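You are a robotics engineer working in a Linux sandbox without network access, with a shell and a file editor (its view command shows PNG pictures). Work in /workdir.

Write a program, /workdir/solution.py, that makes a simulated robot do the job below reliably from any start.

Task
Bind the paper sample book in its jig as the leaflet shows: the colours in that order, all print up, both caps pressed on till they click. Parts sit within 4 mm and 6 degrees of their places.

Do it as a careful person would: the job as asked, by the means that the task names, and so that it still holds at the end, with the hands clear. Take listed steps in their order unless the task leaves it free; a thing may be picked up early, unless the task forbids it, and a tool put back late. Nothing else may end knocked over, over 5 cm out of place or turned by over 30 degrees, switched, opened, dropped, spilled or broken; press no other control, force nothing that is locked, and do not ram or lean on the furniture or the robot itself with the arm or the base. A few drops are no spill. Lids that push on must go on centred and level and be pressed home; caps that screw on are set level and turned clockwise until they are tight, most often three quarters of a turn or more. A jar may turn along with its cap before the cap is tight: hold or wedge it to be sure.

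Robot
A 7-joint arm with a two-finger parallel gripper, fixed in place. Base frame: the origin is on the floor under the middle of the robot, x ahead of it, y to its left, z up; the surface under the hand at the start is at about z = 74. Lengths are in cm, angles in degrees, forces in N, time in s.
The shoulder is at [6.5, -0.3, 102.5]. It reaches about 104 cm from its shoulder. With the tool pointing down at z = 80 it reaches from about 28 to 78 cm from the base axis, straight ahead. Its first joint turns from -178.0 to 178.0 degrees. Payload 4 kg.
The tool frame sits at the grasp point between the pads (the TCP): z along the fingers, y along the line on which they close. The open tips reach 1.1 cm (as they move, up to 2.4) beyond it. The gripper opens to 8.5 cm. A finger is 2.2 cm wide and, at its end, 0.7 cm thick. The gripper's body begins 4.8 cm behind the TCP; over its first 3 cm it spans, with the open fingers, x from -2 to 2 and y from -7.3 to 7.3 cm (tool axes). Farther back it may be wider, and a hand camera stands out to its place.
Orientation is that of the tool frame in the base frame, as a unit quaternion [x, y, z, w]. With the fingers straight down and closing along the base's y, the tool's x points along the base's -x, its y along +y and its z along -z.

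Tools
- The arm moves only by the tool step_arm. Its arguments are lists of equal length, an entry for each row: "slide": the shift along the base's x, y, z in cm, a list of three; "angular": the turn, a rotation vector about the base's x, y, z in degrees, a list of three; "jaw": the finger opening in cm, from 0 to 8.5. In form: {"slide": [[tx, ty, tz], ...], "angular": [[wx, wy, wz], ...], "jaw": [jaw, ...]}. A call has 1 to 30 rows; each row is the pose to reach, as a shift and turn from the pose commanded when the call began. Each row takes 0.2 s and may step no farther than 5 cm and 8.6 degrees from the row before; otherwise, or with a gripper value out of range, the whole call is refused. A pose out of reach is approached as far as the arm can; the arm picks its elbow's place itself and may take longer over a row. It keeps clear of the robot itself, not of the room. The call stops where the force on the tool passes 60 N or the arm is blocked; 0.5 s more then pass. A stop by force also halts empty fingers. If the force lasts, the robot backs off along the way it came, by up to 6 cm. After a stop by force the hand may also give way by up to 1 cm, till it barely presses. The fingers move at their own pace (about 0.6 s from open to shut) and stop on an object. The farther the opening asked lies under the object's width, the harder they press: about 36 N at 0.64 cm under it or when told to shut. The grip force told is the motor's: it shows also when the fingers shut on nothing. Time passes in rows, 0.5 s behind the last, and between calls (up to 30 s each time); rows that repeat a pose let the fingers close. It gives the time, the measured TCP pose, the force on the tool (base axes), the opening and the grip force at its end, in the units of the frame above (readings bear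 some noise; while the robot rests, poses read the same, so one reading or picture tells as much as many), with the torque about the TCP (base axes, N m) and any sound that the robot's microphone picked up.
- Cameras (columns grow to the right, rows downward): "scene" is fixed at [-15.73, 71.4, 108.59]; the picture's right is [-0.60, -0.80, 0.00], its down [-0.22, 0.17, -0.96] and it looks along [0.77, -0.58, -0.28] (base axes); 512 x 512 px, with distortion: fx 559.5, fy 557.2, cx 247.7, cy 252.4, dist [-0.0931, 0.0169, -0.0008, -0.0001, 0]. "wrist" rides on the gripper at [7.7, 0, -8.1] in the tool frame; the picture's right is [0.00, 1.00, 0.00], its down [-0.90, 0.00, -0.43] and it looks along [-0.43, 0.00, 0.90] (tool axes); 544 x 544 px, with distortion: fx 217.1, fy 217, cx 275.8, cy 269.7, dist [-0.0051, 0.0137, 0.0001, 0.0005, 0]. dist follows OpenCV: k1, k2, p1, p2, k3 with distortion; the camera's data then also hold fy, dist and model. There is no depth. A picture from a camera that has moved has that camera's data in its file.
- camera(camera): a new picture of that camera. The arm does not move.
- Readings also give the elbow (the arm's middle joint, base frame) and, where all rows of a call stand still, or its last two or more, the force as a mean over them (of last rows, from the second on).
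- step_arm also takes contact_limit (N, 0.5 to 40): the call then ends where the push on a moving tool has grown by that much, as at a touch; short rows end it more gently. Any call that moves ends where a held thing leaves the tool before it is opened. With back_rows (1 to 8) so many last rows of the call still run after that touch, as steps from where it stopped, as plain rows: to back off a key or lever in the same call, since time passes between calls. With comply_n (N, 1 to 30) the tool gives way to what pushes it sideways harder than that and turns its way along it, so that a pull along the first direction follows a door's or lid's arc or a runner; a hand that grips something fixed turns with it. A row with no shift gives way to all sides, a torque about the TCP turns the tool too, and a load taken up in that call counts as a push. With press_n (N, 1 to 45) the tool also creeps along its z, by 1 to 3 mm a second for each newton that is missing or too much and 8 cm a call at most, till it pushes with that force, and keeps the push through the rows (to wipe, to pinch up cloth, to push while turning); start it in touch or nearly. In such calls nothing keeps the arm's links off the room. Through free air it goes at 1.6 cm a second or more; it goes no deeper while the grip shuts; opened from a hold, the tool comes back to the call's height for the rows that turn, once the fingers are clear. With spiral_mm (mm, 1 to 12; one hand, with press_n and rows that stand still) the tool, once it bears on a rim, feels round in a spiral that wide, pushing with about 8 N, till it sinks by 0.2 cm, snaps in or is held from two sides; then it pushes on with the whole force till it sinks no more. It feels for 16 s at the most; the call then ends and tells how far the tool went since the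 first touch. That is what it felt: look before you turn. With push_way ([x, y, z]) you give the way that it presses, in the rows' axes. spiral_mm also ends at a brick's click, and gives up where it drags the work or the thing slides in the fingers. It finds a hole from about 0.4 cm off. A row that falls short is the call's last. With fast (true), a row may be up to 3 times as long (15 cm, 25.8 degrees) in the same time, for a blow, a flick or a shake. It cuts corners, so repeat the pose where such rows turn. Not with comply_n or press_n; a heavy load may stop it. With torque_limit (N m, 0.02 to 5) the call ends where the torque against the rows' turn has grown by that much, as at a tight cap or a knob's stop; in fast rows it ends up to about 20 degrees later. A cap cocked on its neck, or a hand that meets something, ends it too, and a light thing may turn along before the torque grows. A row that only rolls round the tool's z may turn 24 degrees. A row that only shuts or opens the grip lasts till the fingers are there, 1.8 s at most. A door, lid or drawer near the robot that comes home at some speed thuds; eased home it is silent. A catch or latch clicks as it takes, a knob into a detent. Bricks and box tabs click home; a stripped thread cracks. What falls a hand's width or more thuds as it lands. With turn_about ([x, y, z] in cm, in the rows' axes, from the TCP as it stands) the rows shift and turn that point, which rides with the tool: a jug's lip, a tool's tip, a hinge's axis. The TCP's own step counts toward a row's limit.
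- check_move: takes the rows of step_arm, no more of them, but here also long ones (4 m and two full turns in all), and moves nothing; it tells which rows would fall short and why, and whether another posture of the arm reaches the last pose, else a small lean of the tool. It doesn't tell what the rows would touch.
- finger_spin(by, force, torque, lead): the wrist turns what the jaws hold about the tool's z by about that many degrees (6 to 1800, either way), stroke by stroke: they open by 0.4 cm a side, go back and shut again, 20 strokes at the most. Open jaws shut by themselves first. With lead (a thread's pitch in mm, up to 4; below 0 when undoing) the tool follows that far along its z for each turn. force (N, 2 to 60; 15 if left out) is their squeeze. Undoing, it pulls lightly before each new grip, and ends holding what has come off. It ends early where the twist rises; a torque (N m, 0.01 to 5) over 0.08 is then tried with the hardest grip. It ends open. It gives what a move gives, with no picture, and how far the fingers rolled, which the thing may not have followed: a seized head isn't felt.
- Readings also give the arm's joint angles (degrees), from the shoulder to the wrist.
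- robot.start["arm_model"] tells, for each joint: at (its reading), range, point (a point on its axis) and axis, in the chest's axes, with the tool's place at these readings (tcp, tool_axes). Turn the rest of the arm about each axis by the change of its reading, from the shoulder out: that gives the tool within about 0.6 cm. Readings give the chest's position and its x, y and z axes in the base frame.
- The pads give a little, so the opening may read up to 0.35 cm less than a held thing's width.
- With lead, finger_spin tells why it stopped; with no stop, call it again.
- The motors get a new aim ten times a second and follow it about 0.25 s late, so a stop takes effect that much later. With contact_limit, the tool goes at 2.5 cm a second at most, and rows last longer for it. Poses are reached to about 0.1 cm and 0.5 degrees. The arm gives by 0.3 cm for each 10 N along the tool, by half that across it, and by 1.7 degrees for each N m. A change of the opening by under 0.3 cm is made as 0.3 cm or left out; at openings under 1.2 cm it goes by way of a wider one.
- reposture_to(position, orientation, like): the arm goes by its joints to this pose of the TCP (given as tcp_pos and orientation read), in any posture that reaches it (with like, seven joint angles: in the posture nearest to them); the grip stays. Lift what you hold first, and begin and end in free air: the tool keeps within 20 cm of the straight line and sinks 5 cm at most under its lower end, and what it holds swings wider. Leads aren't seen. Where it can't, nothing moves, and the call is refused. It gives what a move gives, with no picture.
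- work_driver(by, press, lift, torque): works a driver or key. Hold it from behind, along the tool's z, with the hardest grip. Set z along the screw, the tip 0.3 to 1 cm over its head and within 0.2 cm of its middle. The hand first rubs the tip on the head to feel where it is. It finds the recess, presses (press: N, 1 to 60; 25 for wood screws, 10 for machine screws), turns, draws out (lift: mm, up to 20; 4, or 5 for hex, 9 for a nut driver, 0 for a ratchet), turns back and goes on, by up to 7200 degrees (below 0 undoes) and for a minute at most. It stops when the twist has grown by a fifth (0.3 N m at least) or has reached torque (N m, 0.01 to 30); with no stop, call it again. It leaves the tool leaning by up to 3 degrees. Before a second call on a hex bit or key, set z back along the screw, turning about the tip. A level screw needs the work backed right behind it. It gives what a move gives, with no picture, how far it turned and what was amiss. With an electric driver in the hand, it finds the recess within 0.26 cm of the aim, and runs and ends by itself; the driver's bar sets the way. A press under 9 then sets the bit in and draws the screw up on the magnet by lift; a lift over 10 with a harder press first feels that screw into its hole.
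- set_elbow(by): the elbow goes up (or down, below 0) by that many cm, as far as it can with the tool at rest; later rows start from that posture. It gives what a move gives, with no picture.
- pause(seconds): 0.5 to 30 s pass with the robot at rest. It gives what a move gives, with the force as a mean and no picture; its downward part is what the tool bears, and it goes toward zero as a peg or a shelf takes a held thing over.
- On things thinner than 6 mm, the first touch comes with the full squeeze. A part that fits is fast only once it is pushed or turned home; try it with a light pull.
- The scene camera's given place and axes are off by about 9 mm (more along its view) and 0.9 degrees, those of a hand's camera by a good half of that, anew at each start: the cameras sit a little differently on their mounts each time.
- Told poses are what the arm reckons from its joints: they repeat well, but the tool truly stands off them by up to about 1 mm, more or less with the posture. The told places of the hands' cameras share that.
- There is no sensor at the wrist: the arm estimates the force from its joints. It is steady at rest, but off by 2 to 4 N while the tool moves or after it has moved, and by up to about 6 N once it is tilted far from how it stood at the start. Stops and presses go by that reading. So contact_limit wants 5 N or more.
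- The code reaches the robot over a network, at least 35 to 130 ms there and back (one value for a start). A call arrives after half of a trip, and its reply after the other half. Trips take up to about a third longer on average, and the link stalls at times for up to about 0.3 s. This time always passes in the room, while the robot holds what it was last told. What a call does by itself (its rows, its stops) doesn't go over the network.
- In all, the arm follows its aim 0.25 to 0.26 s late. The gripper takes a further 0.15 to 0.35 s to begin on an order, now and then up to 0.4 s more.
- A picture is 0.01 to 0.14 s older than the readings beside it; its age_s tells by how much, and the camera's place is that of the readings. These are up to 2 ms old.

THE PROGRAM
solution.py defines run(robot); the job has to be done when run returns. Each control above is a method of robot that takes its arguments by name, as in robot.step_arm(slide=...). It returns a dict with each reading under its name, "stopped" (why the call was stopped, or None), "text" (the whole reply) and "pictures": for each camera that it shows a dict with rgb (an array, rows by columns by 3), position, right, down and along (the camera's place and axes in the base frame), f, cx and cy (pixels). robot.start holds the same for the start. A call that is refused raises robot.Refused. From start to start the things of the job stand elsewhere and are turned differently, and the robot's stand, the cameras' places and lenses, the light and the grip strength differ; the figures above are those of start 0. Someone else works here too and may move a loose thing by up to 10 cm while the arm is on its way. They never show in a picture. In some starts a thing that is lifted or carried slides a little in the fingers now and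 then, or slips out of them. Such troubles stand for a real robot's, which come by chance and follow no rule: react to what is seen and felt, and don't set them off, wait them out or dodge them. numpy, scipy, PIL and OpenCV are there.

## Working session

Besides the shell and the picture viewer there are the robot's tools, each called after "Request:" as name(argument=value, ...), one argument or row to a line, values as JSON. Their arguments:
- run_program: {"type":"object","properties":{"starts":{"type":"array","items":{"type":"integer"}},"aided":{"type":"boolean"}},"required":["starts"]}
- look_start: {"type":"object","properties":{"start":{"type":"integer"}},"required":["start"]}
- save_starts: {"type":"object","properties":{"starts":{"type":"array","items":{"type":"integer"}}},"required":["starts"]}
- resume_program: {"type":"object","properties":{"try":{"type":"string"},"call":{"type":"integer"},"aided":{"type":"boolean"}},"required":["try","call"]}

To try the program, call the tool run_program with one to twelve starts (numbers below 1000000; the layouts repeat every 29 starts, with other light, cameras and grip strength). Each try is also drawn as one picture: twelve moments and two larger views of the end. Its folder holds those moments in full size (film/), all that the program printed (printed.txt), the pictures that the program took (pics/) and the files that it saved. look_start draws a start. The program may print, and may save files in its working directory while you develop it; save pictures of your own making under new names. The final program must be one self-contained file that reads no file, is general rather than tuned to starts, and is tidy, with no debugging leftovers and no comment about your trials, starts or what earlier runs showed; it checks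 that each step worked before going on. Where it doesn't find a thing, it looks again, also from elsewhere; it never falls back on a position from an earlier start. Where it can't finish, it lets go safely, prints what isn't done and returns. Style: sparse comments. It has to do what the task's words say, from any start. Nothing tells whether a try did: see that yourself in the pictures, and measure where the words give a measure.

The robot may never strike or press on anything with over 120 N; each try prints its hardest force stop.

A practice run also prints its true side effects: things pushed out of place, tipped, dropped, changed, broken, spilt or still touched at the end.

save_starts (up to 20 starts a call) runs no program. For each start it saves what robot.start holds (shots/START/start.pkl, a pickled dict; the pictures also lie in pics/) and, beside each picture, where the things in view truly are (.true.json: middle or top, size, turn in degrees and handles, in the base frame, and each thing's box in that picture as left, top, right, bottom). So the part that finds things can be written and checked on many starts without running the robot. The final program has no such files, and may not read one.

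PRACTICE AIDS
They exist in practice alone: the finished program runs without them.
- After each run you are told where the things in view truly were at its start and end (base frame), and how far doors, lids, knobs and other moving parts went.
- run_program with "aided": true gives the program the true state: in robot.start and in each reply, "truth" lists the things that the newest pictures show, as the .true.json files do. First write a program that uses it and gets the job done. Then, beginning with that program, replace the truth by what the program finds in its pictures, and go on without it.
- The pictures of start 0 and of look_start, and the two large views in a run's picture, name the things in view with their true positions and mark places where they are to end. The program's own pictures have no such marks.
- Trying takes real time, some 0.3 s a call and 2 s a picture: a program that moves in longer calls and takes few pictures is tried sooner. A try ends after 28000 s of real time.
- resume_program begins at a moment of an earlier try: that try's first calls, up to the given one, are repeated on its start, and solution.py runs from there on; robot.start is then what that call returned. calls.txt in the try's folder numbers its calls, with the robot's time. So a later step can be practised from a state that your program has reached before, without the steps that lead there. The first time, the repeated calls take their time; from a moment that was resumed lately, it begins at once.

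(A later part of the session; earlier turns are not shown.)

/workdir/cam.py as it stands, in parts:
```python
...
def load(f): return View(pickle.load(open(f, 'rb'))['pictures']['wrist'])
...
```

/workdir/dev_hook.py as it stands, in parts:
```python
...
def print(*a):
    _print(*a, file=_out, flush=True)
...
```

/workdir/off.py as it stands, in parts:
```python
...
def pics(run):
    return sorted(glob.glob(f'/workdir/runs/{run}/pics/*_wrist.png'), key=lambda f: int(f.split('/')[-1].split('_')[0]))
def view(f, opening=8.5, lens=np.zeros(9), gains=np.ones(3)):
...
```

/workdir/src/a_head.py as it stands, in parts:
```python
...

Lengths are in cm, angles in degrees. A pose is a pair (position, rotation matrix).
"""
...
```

View /workdir/runs/040_start150/film.png

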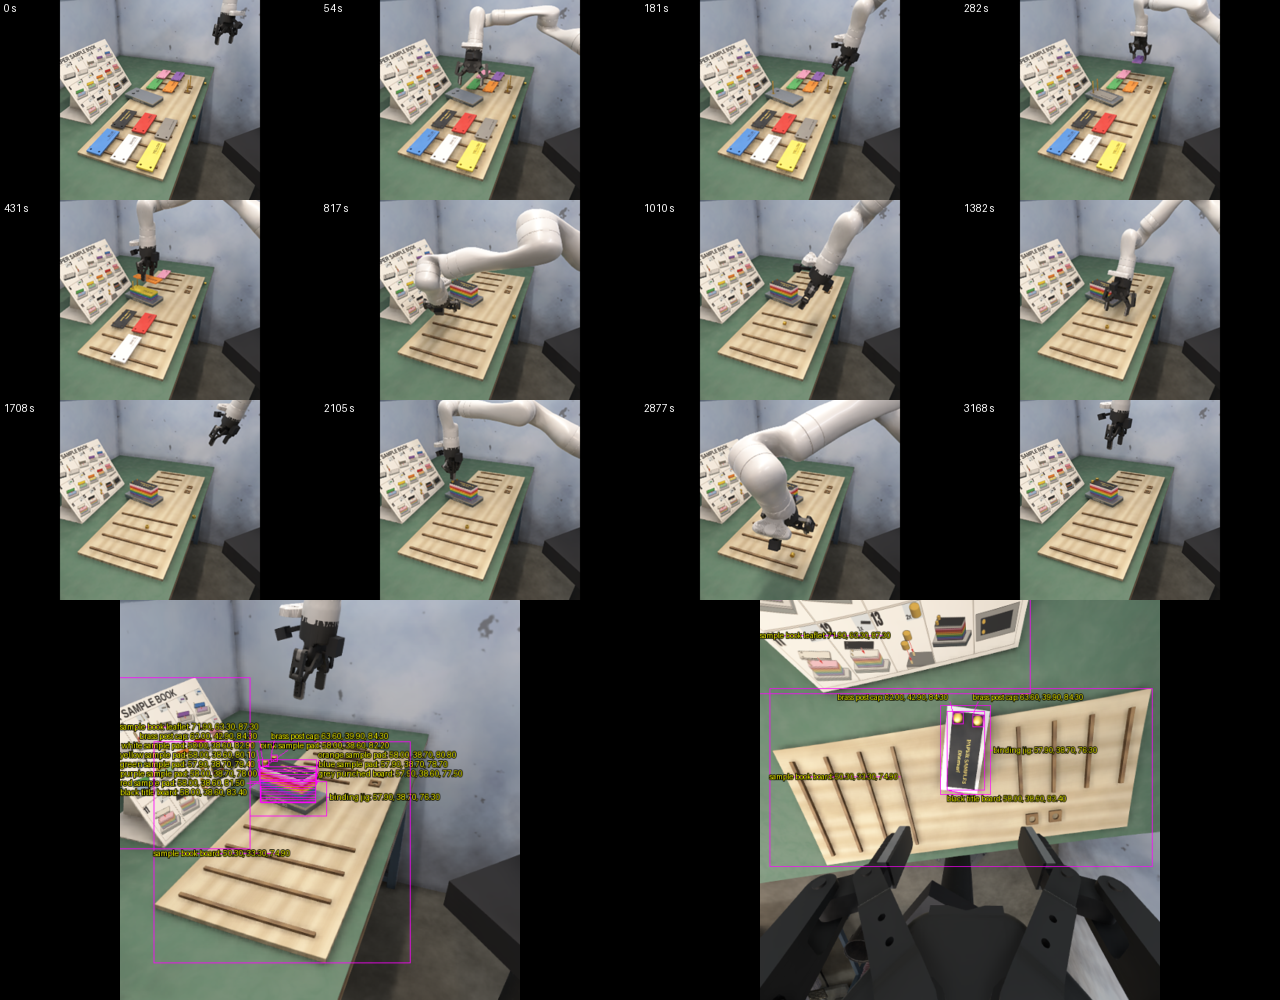

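View /tmp/v1.png

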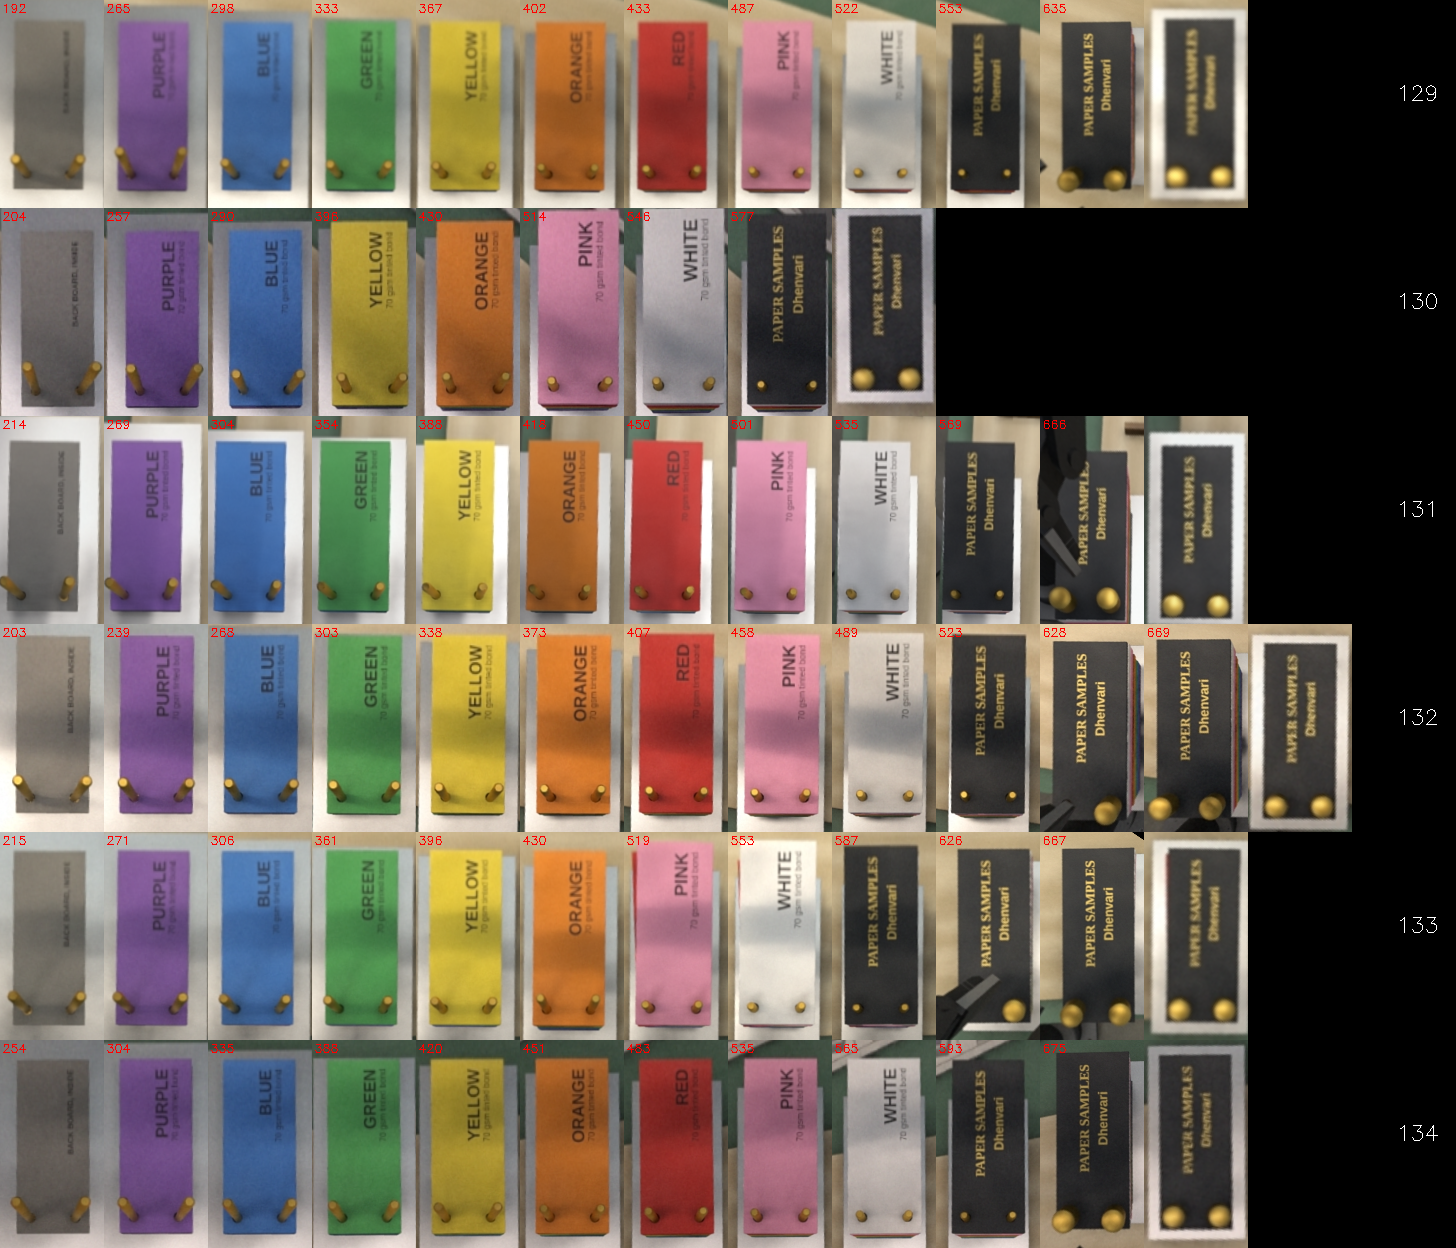

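View /tmp/v2.png

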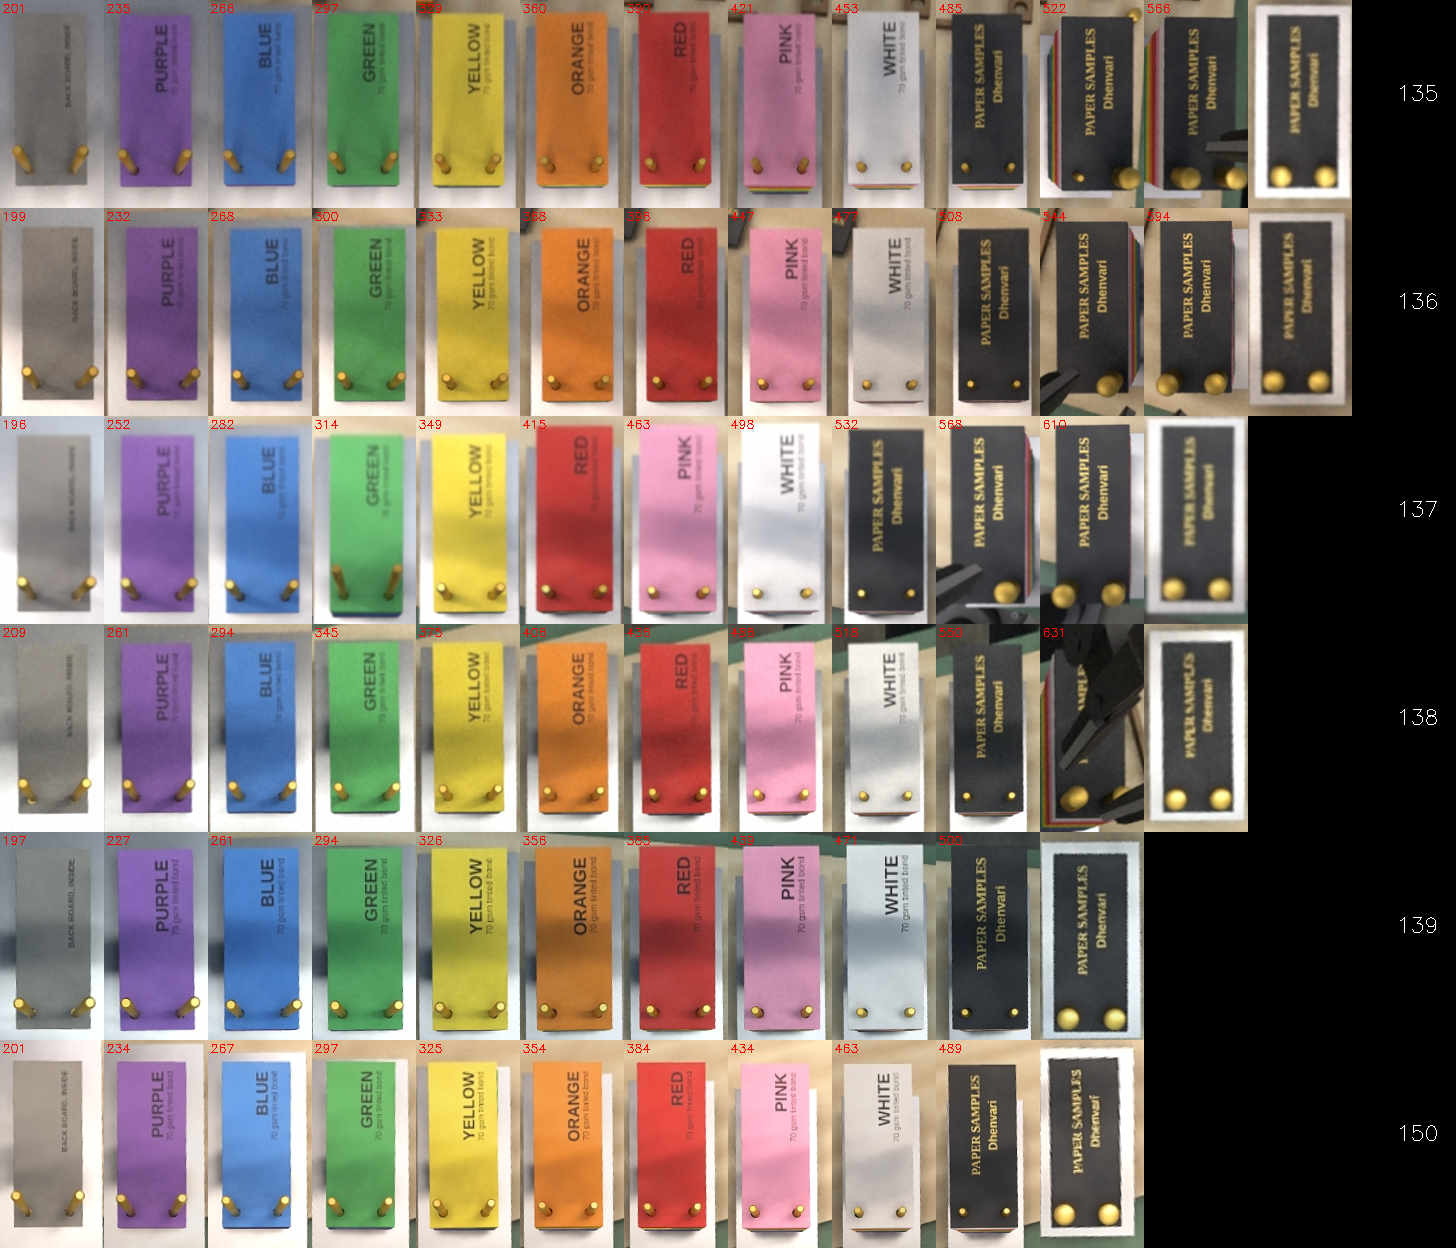

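```bash
cd /workdir && cat > ver2.py <<'EOF'
"""ver2.py out run:x,y,yaw,z,first,last ... : all near views of the book's top in a range of pictures."""
import sys, glob, json, numpy as np, cv2
rows = []
for arg in sys.argv[2:]:
    run, v = arg.split(':'); x, y, yaw, z, a, b = map(float, v.split(','))
    fs = sorted(glob.glob(f'runs/{run}/pics/*_wrist.png'), key=lambda f: int(f.split('/')[-1].split('_')[0]))
    c, s = np.cos(np.radians(yaw)), np.sin(np.radians(yaw)); tiles = []; d = None
    for f in fs:
        try: d = json.load(open(f[:-3] + 'json'))
        except FileNotFoundError: pass
        n = int(f.split('/')[-1].split('_')[0])
        if not a <= n <= b: continue
        p = np.array(d['position']); R = np.array([d['right'], d['down'], d['along']])
        u, v = np.meshgrid(np.arange(-4, 4, 1 / 13), np.arange(8, -8, -1 / 13))
        P = np.stack([x + c * v + s * u, y + s * v - c * u, z + 0 * u], -1)
        L = (P - p) @ R.T
        uv = np.array([d['cx'], d['cy']]) + d['f'] * L[..., :2] / L[..., 2:]
        t = cv2.remap(cv2.imread(f), uv.astype(np.float32), None, cv2.INTER_LINEAR)
        cv2.putText(t, str(n), (2, 12), 0, 0.4, (0, 0, 255)); tiles.append(t)
    tiles = tiles[-14:]
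    rows.append(np.hstack(tiles + [np.zeros_like(tiles[0])] * (14 - len(tiles))))
cv2.imwrite(sys.argv[1], np.vstack(rows))
EOF
python3 ver2.py /tmp/v3.png 040_start130:67.1,34.3,86,79.7,291,398 040_start130:67.1,34.3,86,81.8,431,513 040_start133:62.5,9.6,42,81.8,431,518 040_start137:53.5,17.4,58,81.1,350,414; head -c 1500 runs/040_start150/calls.txt; wc runs/040_start150/calls.txt; cat runs/040_start150/printed.txt | head -30
```

```text
1 5.5 s step_arm
2 8.7 s step_arm
3 8.7 s camera
4 10.5 s step_arm
5 10.5 s camera
6 12.3 s step_arm
7 12.3 s camera
8 14.1 s step_arm
9 14.2 s camera
10 15.9 s step_arm
11 16.0 s camera
12 17.5 s step_arm
13 17.6 s camera
14 19.3 s step_arm
15 19.4 s camera
16 21.1 s step_arm
17 21.2 s camera
18 23.0 s step_arm
19 23.0 s camera
20 32.7 s step_arm
21 32.7 s camera
22 35.6 s step_arm
23 36.6 s step_arm
24 36.6 s camera
25 37.6 s step_arm
26 39.8 s step_arm
27 39.8 s camera
28 41.4 s step_arm
29 41.4 s camera
30 44.4 s step_arm
31 44.5 s camera
32 46.9 s step_arm
33 47.9 s step_arm
34 47.9 s camera
35 48.9 s step_arm
36 51.8 s step_arm
37 51.9 s camera
38 53.9 s step_arm
39 54.8 s step_arm
40 54.9 s camera
41 56.0 s step_arm
42 58.7 s step_arm
43 58.7 s camera
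44 60.3 s step_arm
45 60.4 s camera
46 95.7 s step_arm
47 98.5 s step_arm
48 99.4 s step_arm
49 99.4 s camera
50 100.4 s step_arm
51 103.4 s step_arm
52 103.4 s camera
53 106.4 s step_arm
54 107.3 s step_arm
55 107.4 s camera
56 108.4 s step_arm
57 113.9 s step_arm
58 114.7 s step_arm
59 115.6 s step_arm
60 115.6 s camera
61 116.6 s step_arm
62 119.6 s step_arm
63 119.6 s camera
64 122.6 s step_arm
65 123.5 s step_arm
66 123.6 s camera
67 125.2 s step_arm
68 128.2 s step_arm
69 128.2 s camera
70 129.4 s step_arm
71 129.4 s camera
72 130.4 s step_arm
73 132.7 s step_arm
74 134.5 s step_arm
75 135.8 s step_arm
76 137.4 s step_arm
77 140.3 s step_arm
78 141.6 s step_arm
79 141.7 s camera
80 142.7 s step_arm
81 144.9 s step_a 1969  7876 42512 runs/040_start150/calls.txt
first cap: it slipped out of the fingers
first cap: it slipped out of the fingers
first cap: it slipped out of the fingers
first cap: it slipped out of the fingers
first cap: it is not where it was
first cap: it is not where it was
first cap: it is not where it was
first cap: something is in the way of the fingers
first cap: something is in the way of the fingers
first cap: something is in the way of the fingers
second cap: the robot refused a move (it found no way there; nothing moved)
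second cap: the robot refused a move (it found no way there; nothing moved)
second cap: the robot refused a move (it found no way there; nothing moved)
second cap: the robot refused a move (it found no way there; nothing moved)
second cap: the robot refused a move (it found no way there; nothing moved)
second cap: it slipped out of the fingers
The book is bound.
```

View /tmp/v3.png

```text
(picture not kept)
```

```bash
cd /workdir && cat src/d_arm.py && cat src/f_parts.py && cat mkres.py
```

```text
WRIST, REACH = 30.95, 72.3


class Kinematics:
    def __init__(self, start):
        model = start['arm_model']
        self.at = np.array(model['at'], float)
        self.low, self.high = np.array(model['range'], float).T
        self.point = np.array(model['point'], float) + start['chest position']
        self.axis = unit(np.array(model['axis'], float))
        self.tcp = np.array(model['tcp'], float) + start['chest position']
        self.axes = squared(np.array(model['tool_axes'], float).T)
        self.shoulder = at_height(self.point[0], self.point[1][2])

    def forward(self, q):
        R, t, points, axes = np.eye(3), np.zeros(3), [], []
        for axis, point, angle in zip(self.axis, self.point, q - self.at):
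            points.append(R @ point + t)
            axes.append(R @ axis)
            step = turn(axis * angle)
            t, R = t + R @ (point - step @ point), R @ step
        return R @ self.tcp + t, R @ self.axes, np.array(points), np.array(axes)

    def solve(self, p, R, q):
        free = [0, 1, 3, 4, 5, 6]
        for _ in range(40):
            tcp, tool, points, axes = self.forward(q)
            error = np.r_[p - tcp, 30 * cv2.Rodrigues(R @ tool.T)[0].ravel()]
            if np.abs(error).max() < 0.01:
                return wrap(q)
            J = np.c_[np.cross(axes, tcp - points), 30 * axes].T[:, free]
            step = np.degrees(np.linalg.solve(J.T @ J + 0.5 * np.eye(6), J.T @ error))
            q[free] += step * min(1, 25 / np.abs(step).max())
        return None

    def posture(self, p, R):
        """An elbow-up posture for the pose, clear of the joints' ends, or None."""
        azimuth = yaw_of(p - WRIST * R[:, 2] - self.shoulder)
        roll = np.degrees(np.arctan2(-R[0, 1], R[1, 1])) - azimuth + 180
        for swing in (0, 20, -20, 40, -40, 60, -60, 80, -80):
            q = self.solve(p, R, np.array([azimuth + swing / 2, 35, swing, 75, 0, 70, roll], float))
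            if q is None and swing == 0:
                return None
            if q is not None and q[3] > 13 and np.all((q > self.low + 12) & (q < self.high - 12)):
                return q
        return None


class Arm:
    """Keeps track of the commanded pose (p, R), which the rows of a call start from."""

    def __init__(self, robot):
        self.robot, self.reading = robot, robot.start
        self.kinematics = Kinematics(robot.start)
        self.p, self.R = self.pose
        self.jaw = 8.5
        self.lens, self.gains = np.zeros(9), np.ones(3)
        self.clicked = False

    @property
    def pose(self):
        return np.array(self.reading['tcp_pos'], float), Rotation.from_quat(self.reading['orientation']).as_matrix()

    @property
    def opening(self):
        return self.reading['gripper_width']

    def wrist(self, p, R):
        return p - WRIST * R[:, 2] - self.kinematics.shoulder

    def azimuth(self, p):
        return yaw_of(p - self.kinematics.shoulder)

    def within(self, p, R, spare=0.0):
        return np.linalg.norm(self.wrist(p, R)) < REACH + 0.5 - spare

    def reaches(self, p, R, spare=0.0):
        return self.within(p, R, spare) and self.kinematics.posture(p, R) is not None

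    def drawn_in(self, p, R):
        """p, shifted level towards the base as far as the arm's reach demands."""
        wrist = self.wrist(p, R)
        most = np.sqrt(max(REACH ** 2 - wrist[2] ** 2, 1))
        return p - at_height(wrist, 0) * max(0, 1 - most / np.hypot(*wrist[:2]))

    def order(self, control, **arguments):
        try:
            self.reading = getattr(self.robot, control)(**arguments)
        except self.robot.Refused as refusal:
            raise Trouble(f'the robot refused a move ({refusal})') from refusal

    def follow(self, poses, jaw=None, **options):
        """Runs through the poses, a row each. Returns False where a touch that was asked for ends it."""
        self.jaw = self.jaw if jaw is None else jaw
        size = 30 if np.allclose(poses[0][1], poses[-1][1], atol=0.2) and len(poses) <= 30 else 24
        for first in range(0, len(poses), size):
            rows = poses[first:first + size]
            self.order('step_arm', slide=[(p - self.p).tolist() for p, _ in rows], jaw=[float(self.jaw)] * len(rows),
                       angular=[turn_of(R @ self.R.T).tolist() for _, R in rows], **options)
            text, stopped = self.reading['text'], self.reading['stopped']
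            heard = ' '.join(line for line in text.splitlines() if line.startswith('heard'))
            self.clicked |= 'snap' in heard or 'click' in heard
            self.p, self.R = self.pose if stopped or 'out of reach' in text else rows[-1]
            if stopped and 'left the tool' in stopped:
                raise Trouble('it slipped out of the fingers')
            if stopped and options:
                return False
            if stopped:
                raise Trouble(f'the arm was stopped ({stopped})')
            if np.linalg.norm(self.p - rows[-1][0]) > 1 or np.linalg.norm(turn_of(self.R @ rows[-1][1].T)) > 4:
                raise OutOfReach('the arm does not reach there')
        return True

    def move(self, p=None, R=None, jaw=None, pace=3.0, hold=1, **options):
        """Moves in a straight line, by pace cm a row."""
        shift = np.zeros(3) if p is None else p - self.p
        swing = np.zeros(3) if R is None else turn_of(R @ self.R.T)
        count = max(1, int(np.ceil(max(np.linalg.norm(shift) / pace, np.linalg.norm(swing) / 7))))
        shares = np.r_[np.arange(1, count + 1) / count, np.ones(hold)]
        return self.follow([(self.p + s * shift, turn(s * swing) @ self.R) for s in shares], jaw, **options)

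    def settle(self, p, R, point):
        """Goes to the pose and takes out what remains of the error at a point of the tool frame."""
        self.move(p, R, pace=1.0)
        for _ in range(3):
            error = spot((p, R), *point) - spot(self.pose, *point)
            if np.hypot(*error[:2]) < 0.03:
                break
            self.move(self.p + 0.8 * at_height(error, 0))

    def touch(self, z, pace=0.25, force=6):
        """Goes down until z. Tells whether it met something on the way."""
        return not self.move(at_height(self.p, z), pace=pace, contact_limit=force)

    def press(self, force):
        """Pushes down on what the tool touches. The way slants inward, as the loaded arm gives outward."""
        self.move(self.p - 3.5 * UP - 0.6 * heading(self.azimuth(self.p)), pace=0.15, contact_limit=force)

    def grip(self, jaw):
        self.move(jaw=jaw, hold=3)

    def rise(self, z, pace=3.0):
        """Goes straight up to z, or as straight as the reach allows."""
        if z > self.p[2] + 0.05:
            heights = np.linspace(self.p[2], z, int((z - self.p[2]) / pace) + 2)[1:]
            self.follow([(self.drawn_in(at_height(self.p, h), self.R), self.R) for h in np.r_[heights, z]])

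    def unwind(self):
        """Goes by the joints to a plain posture high over the bench, out of any that is twisted."""
        with suppress(OutOfReach):
            self.rise(self.p[2] + 7)
        azimuth = float(np.clip(self.azimuth(self.p), -30, 75))
        p = at_height(self.kinematics.shoulder + 48 * heading(azimuth), BENCH_Z + 34)
        self.order('reposture_to', position=p.tolist(), like=[azimuth, 20, 0, 80, 0, 80, 0],
                   orientation=Rotation.from_matrix(tool_axes(azimuth)).as_quat().tolist())
        self.p, self.R = self.pose

    def withdraw(self, z):
        try:
            self.rise(z)
        except OutOfReach:
            self.unwind()

    def arc(self, p, R):
        """The rows of a way round the base on which the last joint stays off its ends."""
        ends = []
        for at, axes in ((self.p, self.R), (p, R)):
            wrist, yaw = self.wrist(at, axes), tool_yaw(axes)
            azimuth = yaw_of(wrist)
            ends.append([np.hypot(*wrist[:2]), azimuth, at[2], wrap(yaw - azimuth), turn([0, 0, -yaw]) @ axes])
        (*start, lean), (*end, last_lean) = ends
        start[3] += 360 * round((self.reading['joint angles'][6] - start[3]) / 360)
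        end[3] = min((r for r in end[3] + np.array([-360, 0, 360]) if abs(r) < 190), key=lambda r: abs(r - start[3]))
        tip = turn_of(last_lean @ lean.T)

        def pose_at(share):
            radius, azimuth, z, roll = np.add(start, share * np.subtract(end, start))
            axes = turn([0, 0, azimuth + roll]) @ turn(share * tip) @ lean
            at = at_height(self.kinematics.shoulder + radius * heading(azimuth) + WRIST * axes[:, 2], z)
            return self.drawn_in(at, axes), axes

        for count in range(1, 200):
            poses = [pose_at(share) for share in np.linspace(0, 1, count + 1)]
            if all(np.linalg.norm(b[0] - a[0]) < 3.5 and np.linalg.norm(turn_of(b[1] @ a[1].T)) < 7
                   for a, b in zip(poses, poses[1:])):
                return poses[1:] + poses[-1:]

    def travel(self, p, R, safe_z, jaw=None):
        """Goes to the pose with the TCP at safe_z or higher on the way across."""
        self.withdraw(safe_z)
        if abs(self.reading['joint angles'][4]) > 135 or self.reading['joint angles'][5] < -20:
            with suppress(Trouble):
                self.unwind()
        over = at_height(p, max(p[2], safe_z))
        try:
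            self.follow(self.arc(over, R), jaw)
        except OutOfReach:
            self.unwind()
            self.follow(self.arc(over, R), jaw)
        if p[2] < safe_z - 0.05:
            self.move(self.drawn_in(p, R))

    def look(self, blinds):
        picture = self.robot.camera(camera='wrist')['pictures']['wrist']
        return View(picture, self.lens, self.gains, self.pose, self.opening, blinds)


def hand_points(opening, shut):
    """Points all over the hand and its camera, in the tool frame, from the one opening to the other."""
    finger = ((0, 0), (0.35, 0), (0.7, 0), (0, 0.8), (0.85, 0.8), (0, 1.6), (1.0, 1.6),
              (1.3, 2.6), (1.8, 3.6), (2.6, 4.6))
    points = [(x, side * (width / 2 + out), tip_reach(width) - back) for width in (opening, shut) for side in (-1, 1)
              for x in np.linspace(-1.1, 1.1, 4) for out, back in finger]
    points += [(x, y, -4.8) for x in (-2, 0, 2) for y in np.linspace(-7.3, 7.3, 15)]
    points += [(*(4.6 * heading(a))[:2], -z) for a in range(0, 360, 20) for z in range(9, 34, 2)]
    points += [(x, y, z) for x in (5, 7, 9.3) for y in np.linspace(-6, 6, 11) for z in (-7.5, -10.5)]
    return np.array(points)


def pad_middle(tilt, depth, opening):
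    """Where the fingers bear on a thing, in the tool frame, if their lowest corner is depth under that."""
    sin, cos = abs(np.sin(np.radians(tilt))) + 1e-9, np.cos(np.radians(tilt))
    across = min(depth / sin, 2.2)
    back = (2 * depth - across * sin) / cos / 2
    return np.array([np.sign(tilt) * (across / 2 - 1.1), 0, tip_reach(opening) - back])


def fingertip_z(tool, opening):
    return min(spot(tool, x, 0, tip_reach(opening))[2] for x in (-1.1, 1.1))


def grip_at(point, R, local):
    return point - R @ local, R


def corners_of(length, width, bottom, top):
    return np.array(list(product((-length / 2, length / 2), (-width / 2, width / 2), (bottom, top))))


class Part:
    """A thing to be handled. pose is where it was last seen; sure is whether it should still be there.

    sway and play bound a fit on the bench and in the fingers; slides are the (ahead, down, pitch) tried after a slip.
    corners are those of a box round it, and top is where a finger may bear on it as it lies.
    """
    squeeze, least_share, bloom = 0.0, 0.5, 0.3

    def __init__(self, name):
        self.name, self.pose, self.hint = name, None, None
        self.sure = self.in_hand = self.fitted = False

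    def channel(self, pose):
        return by_hue_first

    def fit(self, views, pose, sigma, spans, **options):
        return fit_pose(views, self.outline, pose, sigma, spans,
                        channel=self.channel(pose), bloom=self.bloom, **options)

    def firm(self, grip):
        return grip

    def gripped(self, held):
        return held[0] * [1, 0, 1], held[1]


class Leaf(Part):
    bloom = 1e-3
    width, squeeze, openings = PAD.width, PAD.width - 0.8, (7.2, 6.5)
    corners = corners_of(PAD.length, PAD.width, -PAD.height, 0)
    sway, play, least_share = (0.5, 0.5, 0.15, 1, 0.6, 4), (0.5, 0.2, 0.3, 1, 4, 1), 0.68
    slides = [(x, z, pitch) for x in (-0.6, 0, 0.6) for z in (0, 0.4, 0.8, 1.2) for pitch in (-12, -6, 0, 6, 12)]

    def __init__(self, name):
        super().__init__(name)
        self.plate, self.tint, self.contrast = plate_of(name), None, None

    @property
    def top(self):
        return self.pose[0]

    def channel(self, pose):
        return None

    def outline(self, pose, view):
        return plate_outline(self.plate, pose, view)

    def boxes(self):
        return [(self.plate, self.pose)]

    def grips(self, yaws, tilts):
        """(cost, tool pose) for grips across the width; at yaw 0 the camera is over the holes."""
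        deepest = self.plate.height + 0.4
        for yaw, tilt in product(yaws, tilts):
            R, skew = self.pose[1] @ tool_axes(yaw, tilt), abs(yaw - 180 * round(yaw / 180))
            for depth in deepest + np.array([0.2] * (tilt > 25) + [0, -0.18, -0.33, -0.46, -0.58]):
                for x in np.linspace(-3.5, 3.5, 15):
                    cost = abs(tilt) / 12 + abs(x) / 2 + 6 * (deepest - depth) + skew / 2.5
                    yield cost, grip_at(spot(self.pose, x), R, pad_middle(tilt, depth, self.width))

    def firm(self, grip):
        """Fingertips that cannot get below the leaf have to bear on what it lies on, or they ride up over its edges."""
        short = fingertip_z(grip, self.width) + self.plate.height
        return raised(grip, -(short + 0.18) * (short > 0))

    def gripped(self, held):
        """The closing fingers square the leaf between them."""
        pivot = np.array([0, 0, tip_reach(self.width) - 0.7])
        side = held[1][:, 1] * np.sign(held[1][1, 1])
        square = turn(np.degrees(np.cross(side, [0, 1, 0])))
        return super().gripped((pivot + square @ (held[0] - pivot), square @ held[1]))


class Post(Part):
    width, openings = 2 * POST_RADIUS, (2.6, 1.8)
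    corners = corners_of(2 * HEAD_RADIUS, 2 * HEAD_RADIUS, 0, POST_LENGTH)
    sway, play = (0.15, 0.15, 0.03, 0.5, 0.5, 1e-2), (0.05, 0.1, 0.03, 0.5, 2, 1e-2)
    slides = [(0, 0, pitch) for pitch in range(-16, 17, 2)]

    @property
    def standing(self):
        return self.pose[1][2, 2] > 0.9

    @property
    def top(self):
        return spot(self.pose, z=HEAD_HEIGHT / 2) + HEAD_RADIUS * UP

    def channel(self, pose):
        """In the plain picture, the edges of a lying post are lost in its shadow."""
        return by_hue_first if self.in_hand or pose[1][2, 2] > 0.9 else by_hue

    def outline(self, pose, view):
        return post_outline(pose, view, sunk=pose[1][2, 2] > 0.9 and not self.in_hand)

    def boxes(self):
        return [(Plate(0.7, 0.7, 0, round=self.standing), (spot(self.pose, z=z) + 0.3 * UP, np.eye(3)))
                for z in np.linspace(0, POST_LENGTH - 0.3, 8)]

    def grips(self, azimuth, tilts):
        """(cost, tool pose) for grips on the shaft; tilts are those for a lying post, the best first."""
        if self.standing:
            point = spot(self.pose, z=POST_LENGTH - 1.5)
            for swing, tilt in product(range(-135, 136, 15), (0, 12, 24, 36)):
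                R = tool_axes(azimuth + swing, tilt)
                yield abs(swing) / 60 + tilt / 12, grip_at(point, R, pad_middle(tilt, 1.4, self.width))
            return
        for way, tilt, z, depth in product((-1, 1), tilts, (2.2, 3, 4, 5, 6), (0.55, 0.43, 0.32, 0.22)):
            R = tool_axes(yaw_of(way * self.pose[1][:, 2]), tilt)
            cost = tilts.index(tilt) / 2 + abs(z - 4) / 3 + 0.6 / depth ** 1.5
            yield cost, grip_at(spot(self.pose, z=z), R, pad_middle(tilt, depth, self.width))


class Cap(Part):
    width, openings = CAP_RADIUS + CAP_HEIGHT / 2, (3.2, 2.4)
    corners = corners_of(2 * CAP_RADIUS, 2 * CAP_RADIUS, -CAP_HEIGHT / 2, CAP_HEIGHT / 2)
    sway, play = (0.2, 0.2, 0.02, 1, 1, 1e-2), (0.1, 0.1, 0.02, 0.1, 1, 1e-2)
    slides = []

    @property
    def upright(self):
        return self.pose[1][2, 2] > 0.8

    @property
    def top(self):
        return self.pose[0] + CAP_RADIUS * UP

    def outline(self, pose, view):
        return cap_outline(pose, view)

    def boxes(self):
        size = 2 * (CAP_RADIUS if abs(self.pose[1][2, 2]) > 0.9 else 1.0)
        return [(Plate(size, size, 0, round=True), (self.pose[0] + 0.7 * UP, np.eye(3)))]

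    def fit(self, views, pose, sigma, spans, **options):
        """Shadows and highlights hide parts of a cap's outline, in hue others than in the plain picture."""
        plain = super().fit(views, pose, sigma, spans, **options)
        hue = fit_pose(views, self.outline, pose, sigma, spans, channel=by_hue, bloom=self.bloom, **options)
        pose = hue[0] if hue[1] > plain[1] + 0.1 else plain[0]
        return pose, (plain[1] + hue[1]) / 2 * any(stands_out(view, pose[0]) for view in views)

    def grips(self, azimuth, tilts, any_way=False):
        """(cost, tool pose); with any_way, a lying cap may also be taken off its middle or by its ends."""
        axis = self.pose[1][:, 2]
        if abs(axis[2]) < 0.6:
            yaws = [(6 * (swing % 180 > 0), yaw_of(axis) + swing) for swing in range(0, 360, 90 if any_way else 180)]
            depths, shifts = (0.6, 0.45), (0, 0.3, 0.6, 0.9) if any_way else (0,)
        else:
            yaws, depths, shifts = [(0, azimuth + swing) for swing in range(-165, 181, 15)], (0.42, 0.3), (0, 0.35, 0.6)
        for (cost, yaw), tilt, depth, shift in product(yaws, tilts, depths, shifts):
            cost += abs(wrap(yaw - azimuth)) / 120 + abs(tilt - tilts[0]) / 15 + 2 * shift - 4 * depth
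            for x in {shift, -shift} if tilt == 0 or shift == 0 or (any_way and shift < 0.7) else ():
                point = self.pose[0] + x * heading(yaw)
                yield cost, grip_at(point, tool_axes(yaw, tilt), pad_middle(tilt, depth, self.width))
"""mkres.py run pic 'part name' [exp]: dev solution that resumes an unaided try at the camera call of that picture, in recover(part)."""
import sys, pickle, subprocess, io, contextlib
from off import *
run, pic, name = sys.argv[1], int(sys.argv[2]), sys.argv[3]
with contextlib.redirect_stdout(io.StringIO()):
    b = bench(run); b.locate_jig()
b.arm.goto(pic)
call = [int(l.split()[0]) for l in open(f'runs/{run}/calls.txt') if 'camera' in l][b.arm.i]
vs = [view(f, 8.5, b.arm.lens, b.arm.gains) for f in b.arm.fs[:19]]
for l in b.leaves:
    v = min((v for v in vs if S.in_sight(v, l.plate, l.pose)), key=lambda v: np.linalg.norm(v.p - l.pose[0]))
    l.tint, l.contrast = S.tint_of(v, l.pose), 0.5 if l.name == 'black' else 0.12 if l.name == 'grey' else 0.2
for p in b.parts:
    if p.name == name: p.pose = S.level(b.jig[0]); break
    p.fitted = p.sure = True
    if isinstance(p, S.Post): p.pose = S.level(b.socket(b.posts.index(p)) - 0.6 * S.UP)
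    elif isinstance(p, S.Leaf): p.pose = (S.at_height(b.jig[0], b.book_z), b.jig[1])
v = b.arm.look()
state = dict(gains=b.arm.gains, lens=b.arm.lens, floor=b.floor, tray=b.tray, jig=b.jig, slots=b.slots, holders=b.holders,
             parts=[(p.pose, p.sure, p.fitted) for p in b.parts], tints=[l.tint for l in b.leaves], contrasts=[l.contrast for l in b.leaves],
             last=name, hints=[None] * 14, p=v.tool[0], R=v.tool[1], jaw=8.5)
ins = f'RESUME = {pickle.dumps(state)!r}\n' + f'''
class Done(Exception): pass
def EXPERIMENT(job):
    job.arm.move(hold=1); job.arm.p, job.arm.R = job.arm.pose
    see_to, first = job.see_to, []
    def once(part):
        first.append(part)
        if len(first) == 1: raise Trouble('resumed')
        if first[0].fitted and job.bench.parts.index(part) > job.bench.parts.index(first[0]): raise Done
        see_to(part)
    job.see_to = once
    with suppress(Done): job.bind()
''' + (open(sys.argv[4]).read() if len(sys.argv) > 4 else '')
open('exp/_r.py', 'w').write(open('exp/full.py').read().replace('#INSERT', ins))
subprocess.run(['./mk.sh', 'exp/_r.py']); print('resume at call', call - 1)
```

```bash
cd /workdir && cat off.py && cat > seq.py <<'EOF'
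"""seq.py run first last: the pictures' camera places with the robot's time."""
import sys, glob, json, numpy as np
run, a, b = sys.argv[1], int(sys.argv[2]), int(sys.argv[3])
fs = sorted(glob.glob(f'runs/{run}/pics/*_wrist.png'), key=lambda f: int(f.split('/')[-1].split('_')[0]))
cams = [l.split() for l in open(f'runs/{run}/calls.txt') if 'camera' in l]
fs = [f for f in fs if not f.split('/')[-1].startswith('000')]
d = None
for f, c in zip(fs, cams):
    try: d = json.load(open(f[:-3] + 'json'))
    except FileNotFoundError: pass
    n = int(f.split('/')[-1].split('_')[0])
    if a <= n <= b:
        R = np.array([d['right'], d['down'], d['along']]); C = np.array([[0, 1, 0], [-.9, 0, -.43], [-.43, 0, .9]])
        T = R.T @ C; tcp = np.array(d['position']) - T @ [7.7, 0, -8.1]
        print(n, 'c' + c[0], c[1], np.round(tcp, 1).tolist(), 'yaw', round(np.degrees(np.arctan2(-T[0, 1], T[1, 1]))), 'lean', round(np.degrees(np.arccos(min(1, -T[2, 2])))))
EOF
python3 seq.py 040_start150 489 900; grep -n -v -E "step_arm|camera" runs/040_start150/calls.txt
```

```text
"""Offline helpers: views of an unaided run's pictures."""
import glob, json, numpy as np, types, sys
from PIL import Image
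S = types.ModuleType('S'); sys.modules['S'] = S
exec(compile(''.join(open(f).read() for f in sorted(glob.glob('/workdir/src/[a-y]_*.py'))), 'S', 'exec'), S.__dict__)
S.say = print
np.set_printoptions(precision=2, suppress=True, linewidth=200)
CAM = np.array([[0, 1, 0], [-0.9004, 0, -0.435], [-0.435, 0, 0.9004]]).T
def pics(run):
    return sorted(glob.glob(f'/workdir/runs/{run}/pics/*_wrist.png'), key=lambda f: int(f.split('/')[-1].split('_')[0]))
def view(f, opening=8.5, lens=np.zeros(9), gains=np.ones(3)):
    d = json.load(open(f[:-3] + 'json')); d['rgb'] = np.array(Image.open(f).convert('RGB'))
    R = S.squared(np.array([d['right'], d['down'], d['along']]).T @ CAM.T)
    return S.View(d, lens, gains, (np.array(d['position']) - R @ S.CAMERA_AT, R), opening, ())

class FakeArm:
    """Hands out a run's pictures in their order."""
    def __init__(s, run, cast=(1, 1, 1)):
        s.fs = pics(run)[1:]; s.i = 0; s.lens, s.gains = np.zeros(9), np.ones(3); s.cast = np.array(cast)
        s.kinematics = types.SimpleNamespace(shoulder=np.array([6.5, -0.3, 102.5]))
    def travel(s, *a, **k): pass
    def reaches(s, *a, **k): return True
    def azimuth(s, p): return S.yaw_of(p - s.kinematics.shoulder)
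    def goto(s, n): s.i = [int(f.split('/')[-1].split('_')[0]) for f in s.fs].index(n)
    def look(s, blinds=(), opening=8.5):
        v = view(s.fs[s.i], opening, s.lens, s.gains); s.i += 1; v.blinds = blinds
        if (s.cast != 1).any(): v.picture['rgb'] = np.minimum(v.picture['rgb'] * s.cast, 255).astype(np.uint8); v.balance(s.gains)
        return v
def bench(run, **k):
    b = S.Bench(FakeArm(run, **k)); b.survey(); return b
489 c447 606.9 [58.0, 38.5, 88.6] yaw -150 lean 4
492 c450 612.7 [58.6, 6.2, 79.4] yaw 107 lean 38
496 c454 618.6 [54.8, -2.6, 79.7] yaw 177 lean 16
500 c458 624.5 [58.4, -9.9, 78.1] yaw -113 lean 28
505 c462 631.2 [52.1, -10.4, 77.3] yaw -141 lean 55
509 c466 637.1 [60.8, -3.3, 83.8] yaw -141 lean 25
513 c470 643.1 [60.5, -3.6, 83.6] yaw -140 lean 55
515 c472 644.3 [60.4, -3.6, 79.1] yaw -140 lean 55
531 c487 673.4 [29.7, 48.0, 79.3] yaw 166 lean 29
535 c491 679.4 [33.4, 40.6, 80.9] yaw -124 lean 16
539 c495 685.3 [41.7, 40.0, 79.3] yaw -54 lean 28
543 c499 693.0 [36.8, 45.8, 85.0] yaw -124 lean 13
545 c501 694.4 [36.7, 45.8, 80.5] yaw -124 lean 13
556 c511 710.2 [50.6, 46.5, 92.7] yaw 146 lean 38
558 c513 713.3 [54.5, 35.6, 96.6] yaw -144 lean 16
560 c515 716.3 [63.8, 28.4, 92.7] yaw -74 lean 38
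563 c518 722.5 [55.0, 47.1, 86.5] yaw 148 lean 38
566 c521 726.5 [56.6, 38.6, 89.6] yaw -143 lean 16
569 c524 730.5 [64.3, 34.9, 86.5] yaw -73 lean 38
574 c528 737.9 [51.5, 46.9, 80.0] yaw 149 lean 38
578 c532 743.5 [54.4, 39.3, 87.1] yaw -141 lean 7
582 c536 748.8 [62.2, 38.2, 86.8] yaw -51 lean 9
587 c541 757.0 [51.8, 42.9, 86.2] yaw 146 lean 38
590 c544 761.2 [53.1, 34.4, 89.3] yaw -144 lean 16
593 c547 765.1 [60.8, 30.5, 86.2] yaw -74 lean 38
596 c550 773.0 [46.7, 49.8, 90.6] yaw 149 lean 38
599 c552 776.0 [52.5, 37.9, 95.0] yaw -141 lean 16
601 c554 779.1 [60.3, 37.5, 95.8] yaw -71 lean 9
604 c557 784.5 [55.8, 52.8, 82.4] yaw -167 lean 38
608 c561 788.4 [57.7, 51.8, 80.1] yaw -157 lean 35
612 c565 793.1 [61.7, 44.0, 85.9] yaw -107 lean 38
616 c569 798.5 [49.5, 59.3, 80.6] yaw 178 lean 38
620 c573 803.6 [54.2, 53.4, 79.7] yaw -132 lean 25
624 c577 808.6 [60.7, 47.6, 84.1] yaw -82 lean 38
629 c581 817.2 [45.6, 52.5, 79.5] yaw 155 lean 38
633 c585 822.3 [48.0, 45.6, 82.9] yaw -155 lean 15
637 c589 828.5 [56.1, 44.7, 81.9] yaw -65 lean 8
641 c593 834.0 [57.4, 38.9, 87.6] yaw -71 lean 25
645 c597 838.1 [54.8, 46.4, 84.8] yaw -71 lean 16
649 c601 842.0 [54.1, 48.4, 84.9] yaw -71 lean 4
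651 c603 843.2 [54.1, 48.4, 80.3] yaw -71 lean 4
661 c613 859.7 [50.6, 46.5, 92.7] yaw 146 lean 38
664 c615 862.8 [54.4, 35.6, 96.6] yaw -144 lean 16
666 c617 865.8 [63.8, 28.4, 92.7] yaw -74 lean 38
669 c620 872.1 [55.0, 47.0, 86.5] yaw 148 lean 38
672 c623 876.3 [56.5, 38.7, 89.6] yaw -142 lean 16
675 c626 880.3 [64.2, 34.9, 86.5] yaw -73 lean 38
679 c630 887.6 [47.1, 51.6, 79.3] yaw 155 lean 28
683 c634 893.0 [48.9, 46.0, 82.0] yaw -155 lean 7
687 c638 898.9 [55.8, 44.6, 83.0] yaw -65 lean 8
691 c642 906.4 [47.0, 46.3, 86.2] yaw 152 lean 38
695 c645 910.4 [49.2, 38.0, 89.3] yaw -138 lean 16
698 c648 914.4 [57.0, 35.3, 87.6] yaw -69 lean 29
702 c652 922.9 [41.5, 54.2, 88.5] yaw 156 lean 38
705 c655 927.0 [48.6, 42.9, 92.9] yaw -135 lean 16
708 c658 931.0 [59.9, 35.9, 88.5] yaw -65 lean 38
712 c662 939.1 [51.6, 56.6, 79.4] yaw 154 lean 38
716 c666 944.3 [53.9, 49.6, 82.8] yaw -156 lean 16
719 c669 949.2 [66.2, 38.9, 89.2] yaw -66 lean 38
722 c672 955.5 [53.7, 49.5, 79.7] yaw -154 lean 25
727 c676 960.0 [50.1, 47.4, 79.2] yaw -154 lean 45
731 c680 965.0 [60.0, 52.2, 83.9] yaw -135 lean 24
733 c682 966.2 [59.9, 52.2, 79.7] yaw -135 lean 24
747 c696 988.7 [29.8, 48.0, 79.3] yaw 166 lean 28
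751 c700 994.6 [33.4, 40.7, 81.0] yaw -124 lean 16
755 c704 1000.6 [41.6, 40.0, 79.3] yaw -54 lean 28
759 c708 1008.2 [31.5, 40.1, 80.9] yaw -133 lean 25
764 c712 1013.2 [36.8, 45.7, 85.0] yaw -133 lean 25
768 c716 1019.4 [36.4, 45.3, 84.7] yaw -134 lean 55
770 c718 1020.6 [36.4, 45.3, 80.1] yaw -135 lean 54
782 c730 1043.4 [50.6, 46.5, 92.7] yaw 146 lean 38
784 c732 1046.5 [54.5, 35.6, 96.7] yaw -143 lean 16
786 c734 1049.5 [63.8, 28.4, 92.7] yaw -74 lean 38
789 c737 1055.9 [55.0, 47.1, 86.5] yaw 147 lean 38
792 c740 1060.0 [56.5, 38.7, 89.5] yaw -143 lean 16
796 c743 1064.2 [64.3, 34.9, 86.5] yaw -73 lean 38
800 c747 1072.8 [27.3, 41.2, 79.3] yaw 164 lean 29
804 c751 1078.8 [30.7, 33.7, 80.9] yaw -126 lean 16
808 c755 1084.7 [38.9, 32.8, 79.3] yaw -56 lean 28
812 c759 1095.1 [28.1, 40.8, 80.1] yaw 163 lean 28
816 c763 1100.8 [31.4, 33.3, 81.7] yaw -127 lean 15
820 c767 1106.9 [39.8, 31.7, 78.6] yaw -57 lean 39
824 c771 1116.7 [34.2, 38.4, 85.4] yaw -172 lean 55
826 c773 1118.0 [34.2, 38.3, 80.9] yaw -172 lean 56
845 c790 1157.8 [29.8, 48.0, 79.2] yaw 166 lean 29
849 c794 1163.7 [33.5, 40.6, 80.9] yaw -124 lean 16
853 c798 1169.7 [41.7, 40.0, 79.2] yaw -54 lean 28
857 c802 1178.7 [38.4, 46.1, 85.0] yaw 178 lean 35
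862 c806 1186.3 [26.1, 42.6, 78.4] yaw -161 lean 55
866 c810 1191.0 [36.1, 46.2, 84.7] yaw 179 lean 55
868 c812 1192.3 [36.1, 46.3, 80.1] yaw 179 lean 54
878 c822 1205.6 [50.6, 46.4, 92.7] yaw 146 lean 38
880 c824 1208.7 [54.5, 35.6, 96.6] yaw -144 lean 16
882 c826 1211.8 [63.8, 28.5, 92.7] yaw -74 lean 38
885 c829 1218.1 [54.9, 47.1, 86.5] yaw 148 lean 39
888 c832 1222.1 [56.5, 38.6, 89.6] yaw -143 lean 16
891 c835 1226.1 [64.2, 34.8, 86.5] yaw -73 lean 38
895 c839 1234.1 [29.9, 48.0, 79.3] yaw 166 lean 29
899 c843 1240.2 [33.6, 40.6, 80.9] yaw -124 lean 15
725:725 1035.7 s reposture_to
787:787 1153.3 s reposture_to
1190:1190 1829.9 s reposture_to
1452:1452 2268.2 s reposture_to
1540:1540 2426.8 s reposture_to
1593:1593 2523.7 s reposture_to
1646:1646 2621.1 s reposture_to
1699:1699 2717.6 s reposture_to
1774:1774 2861.9 s reposture_to
```

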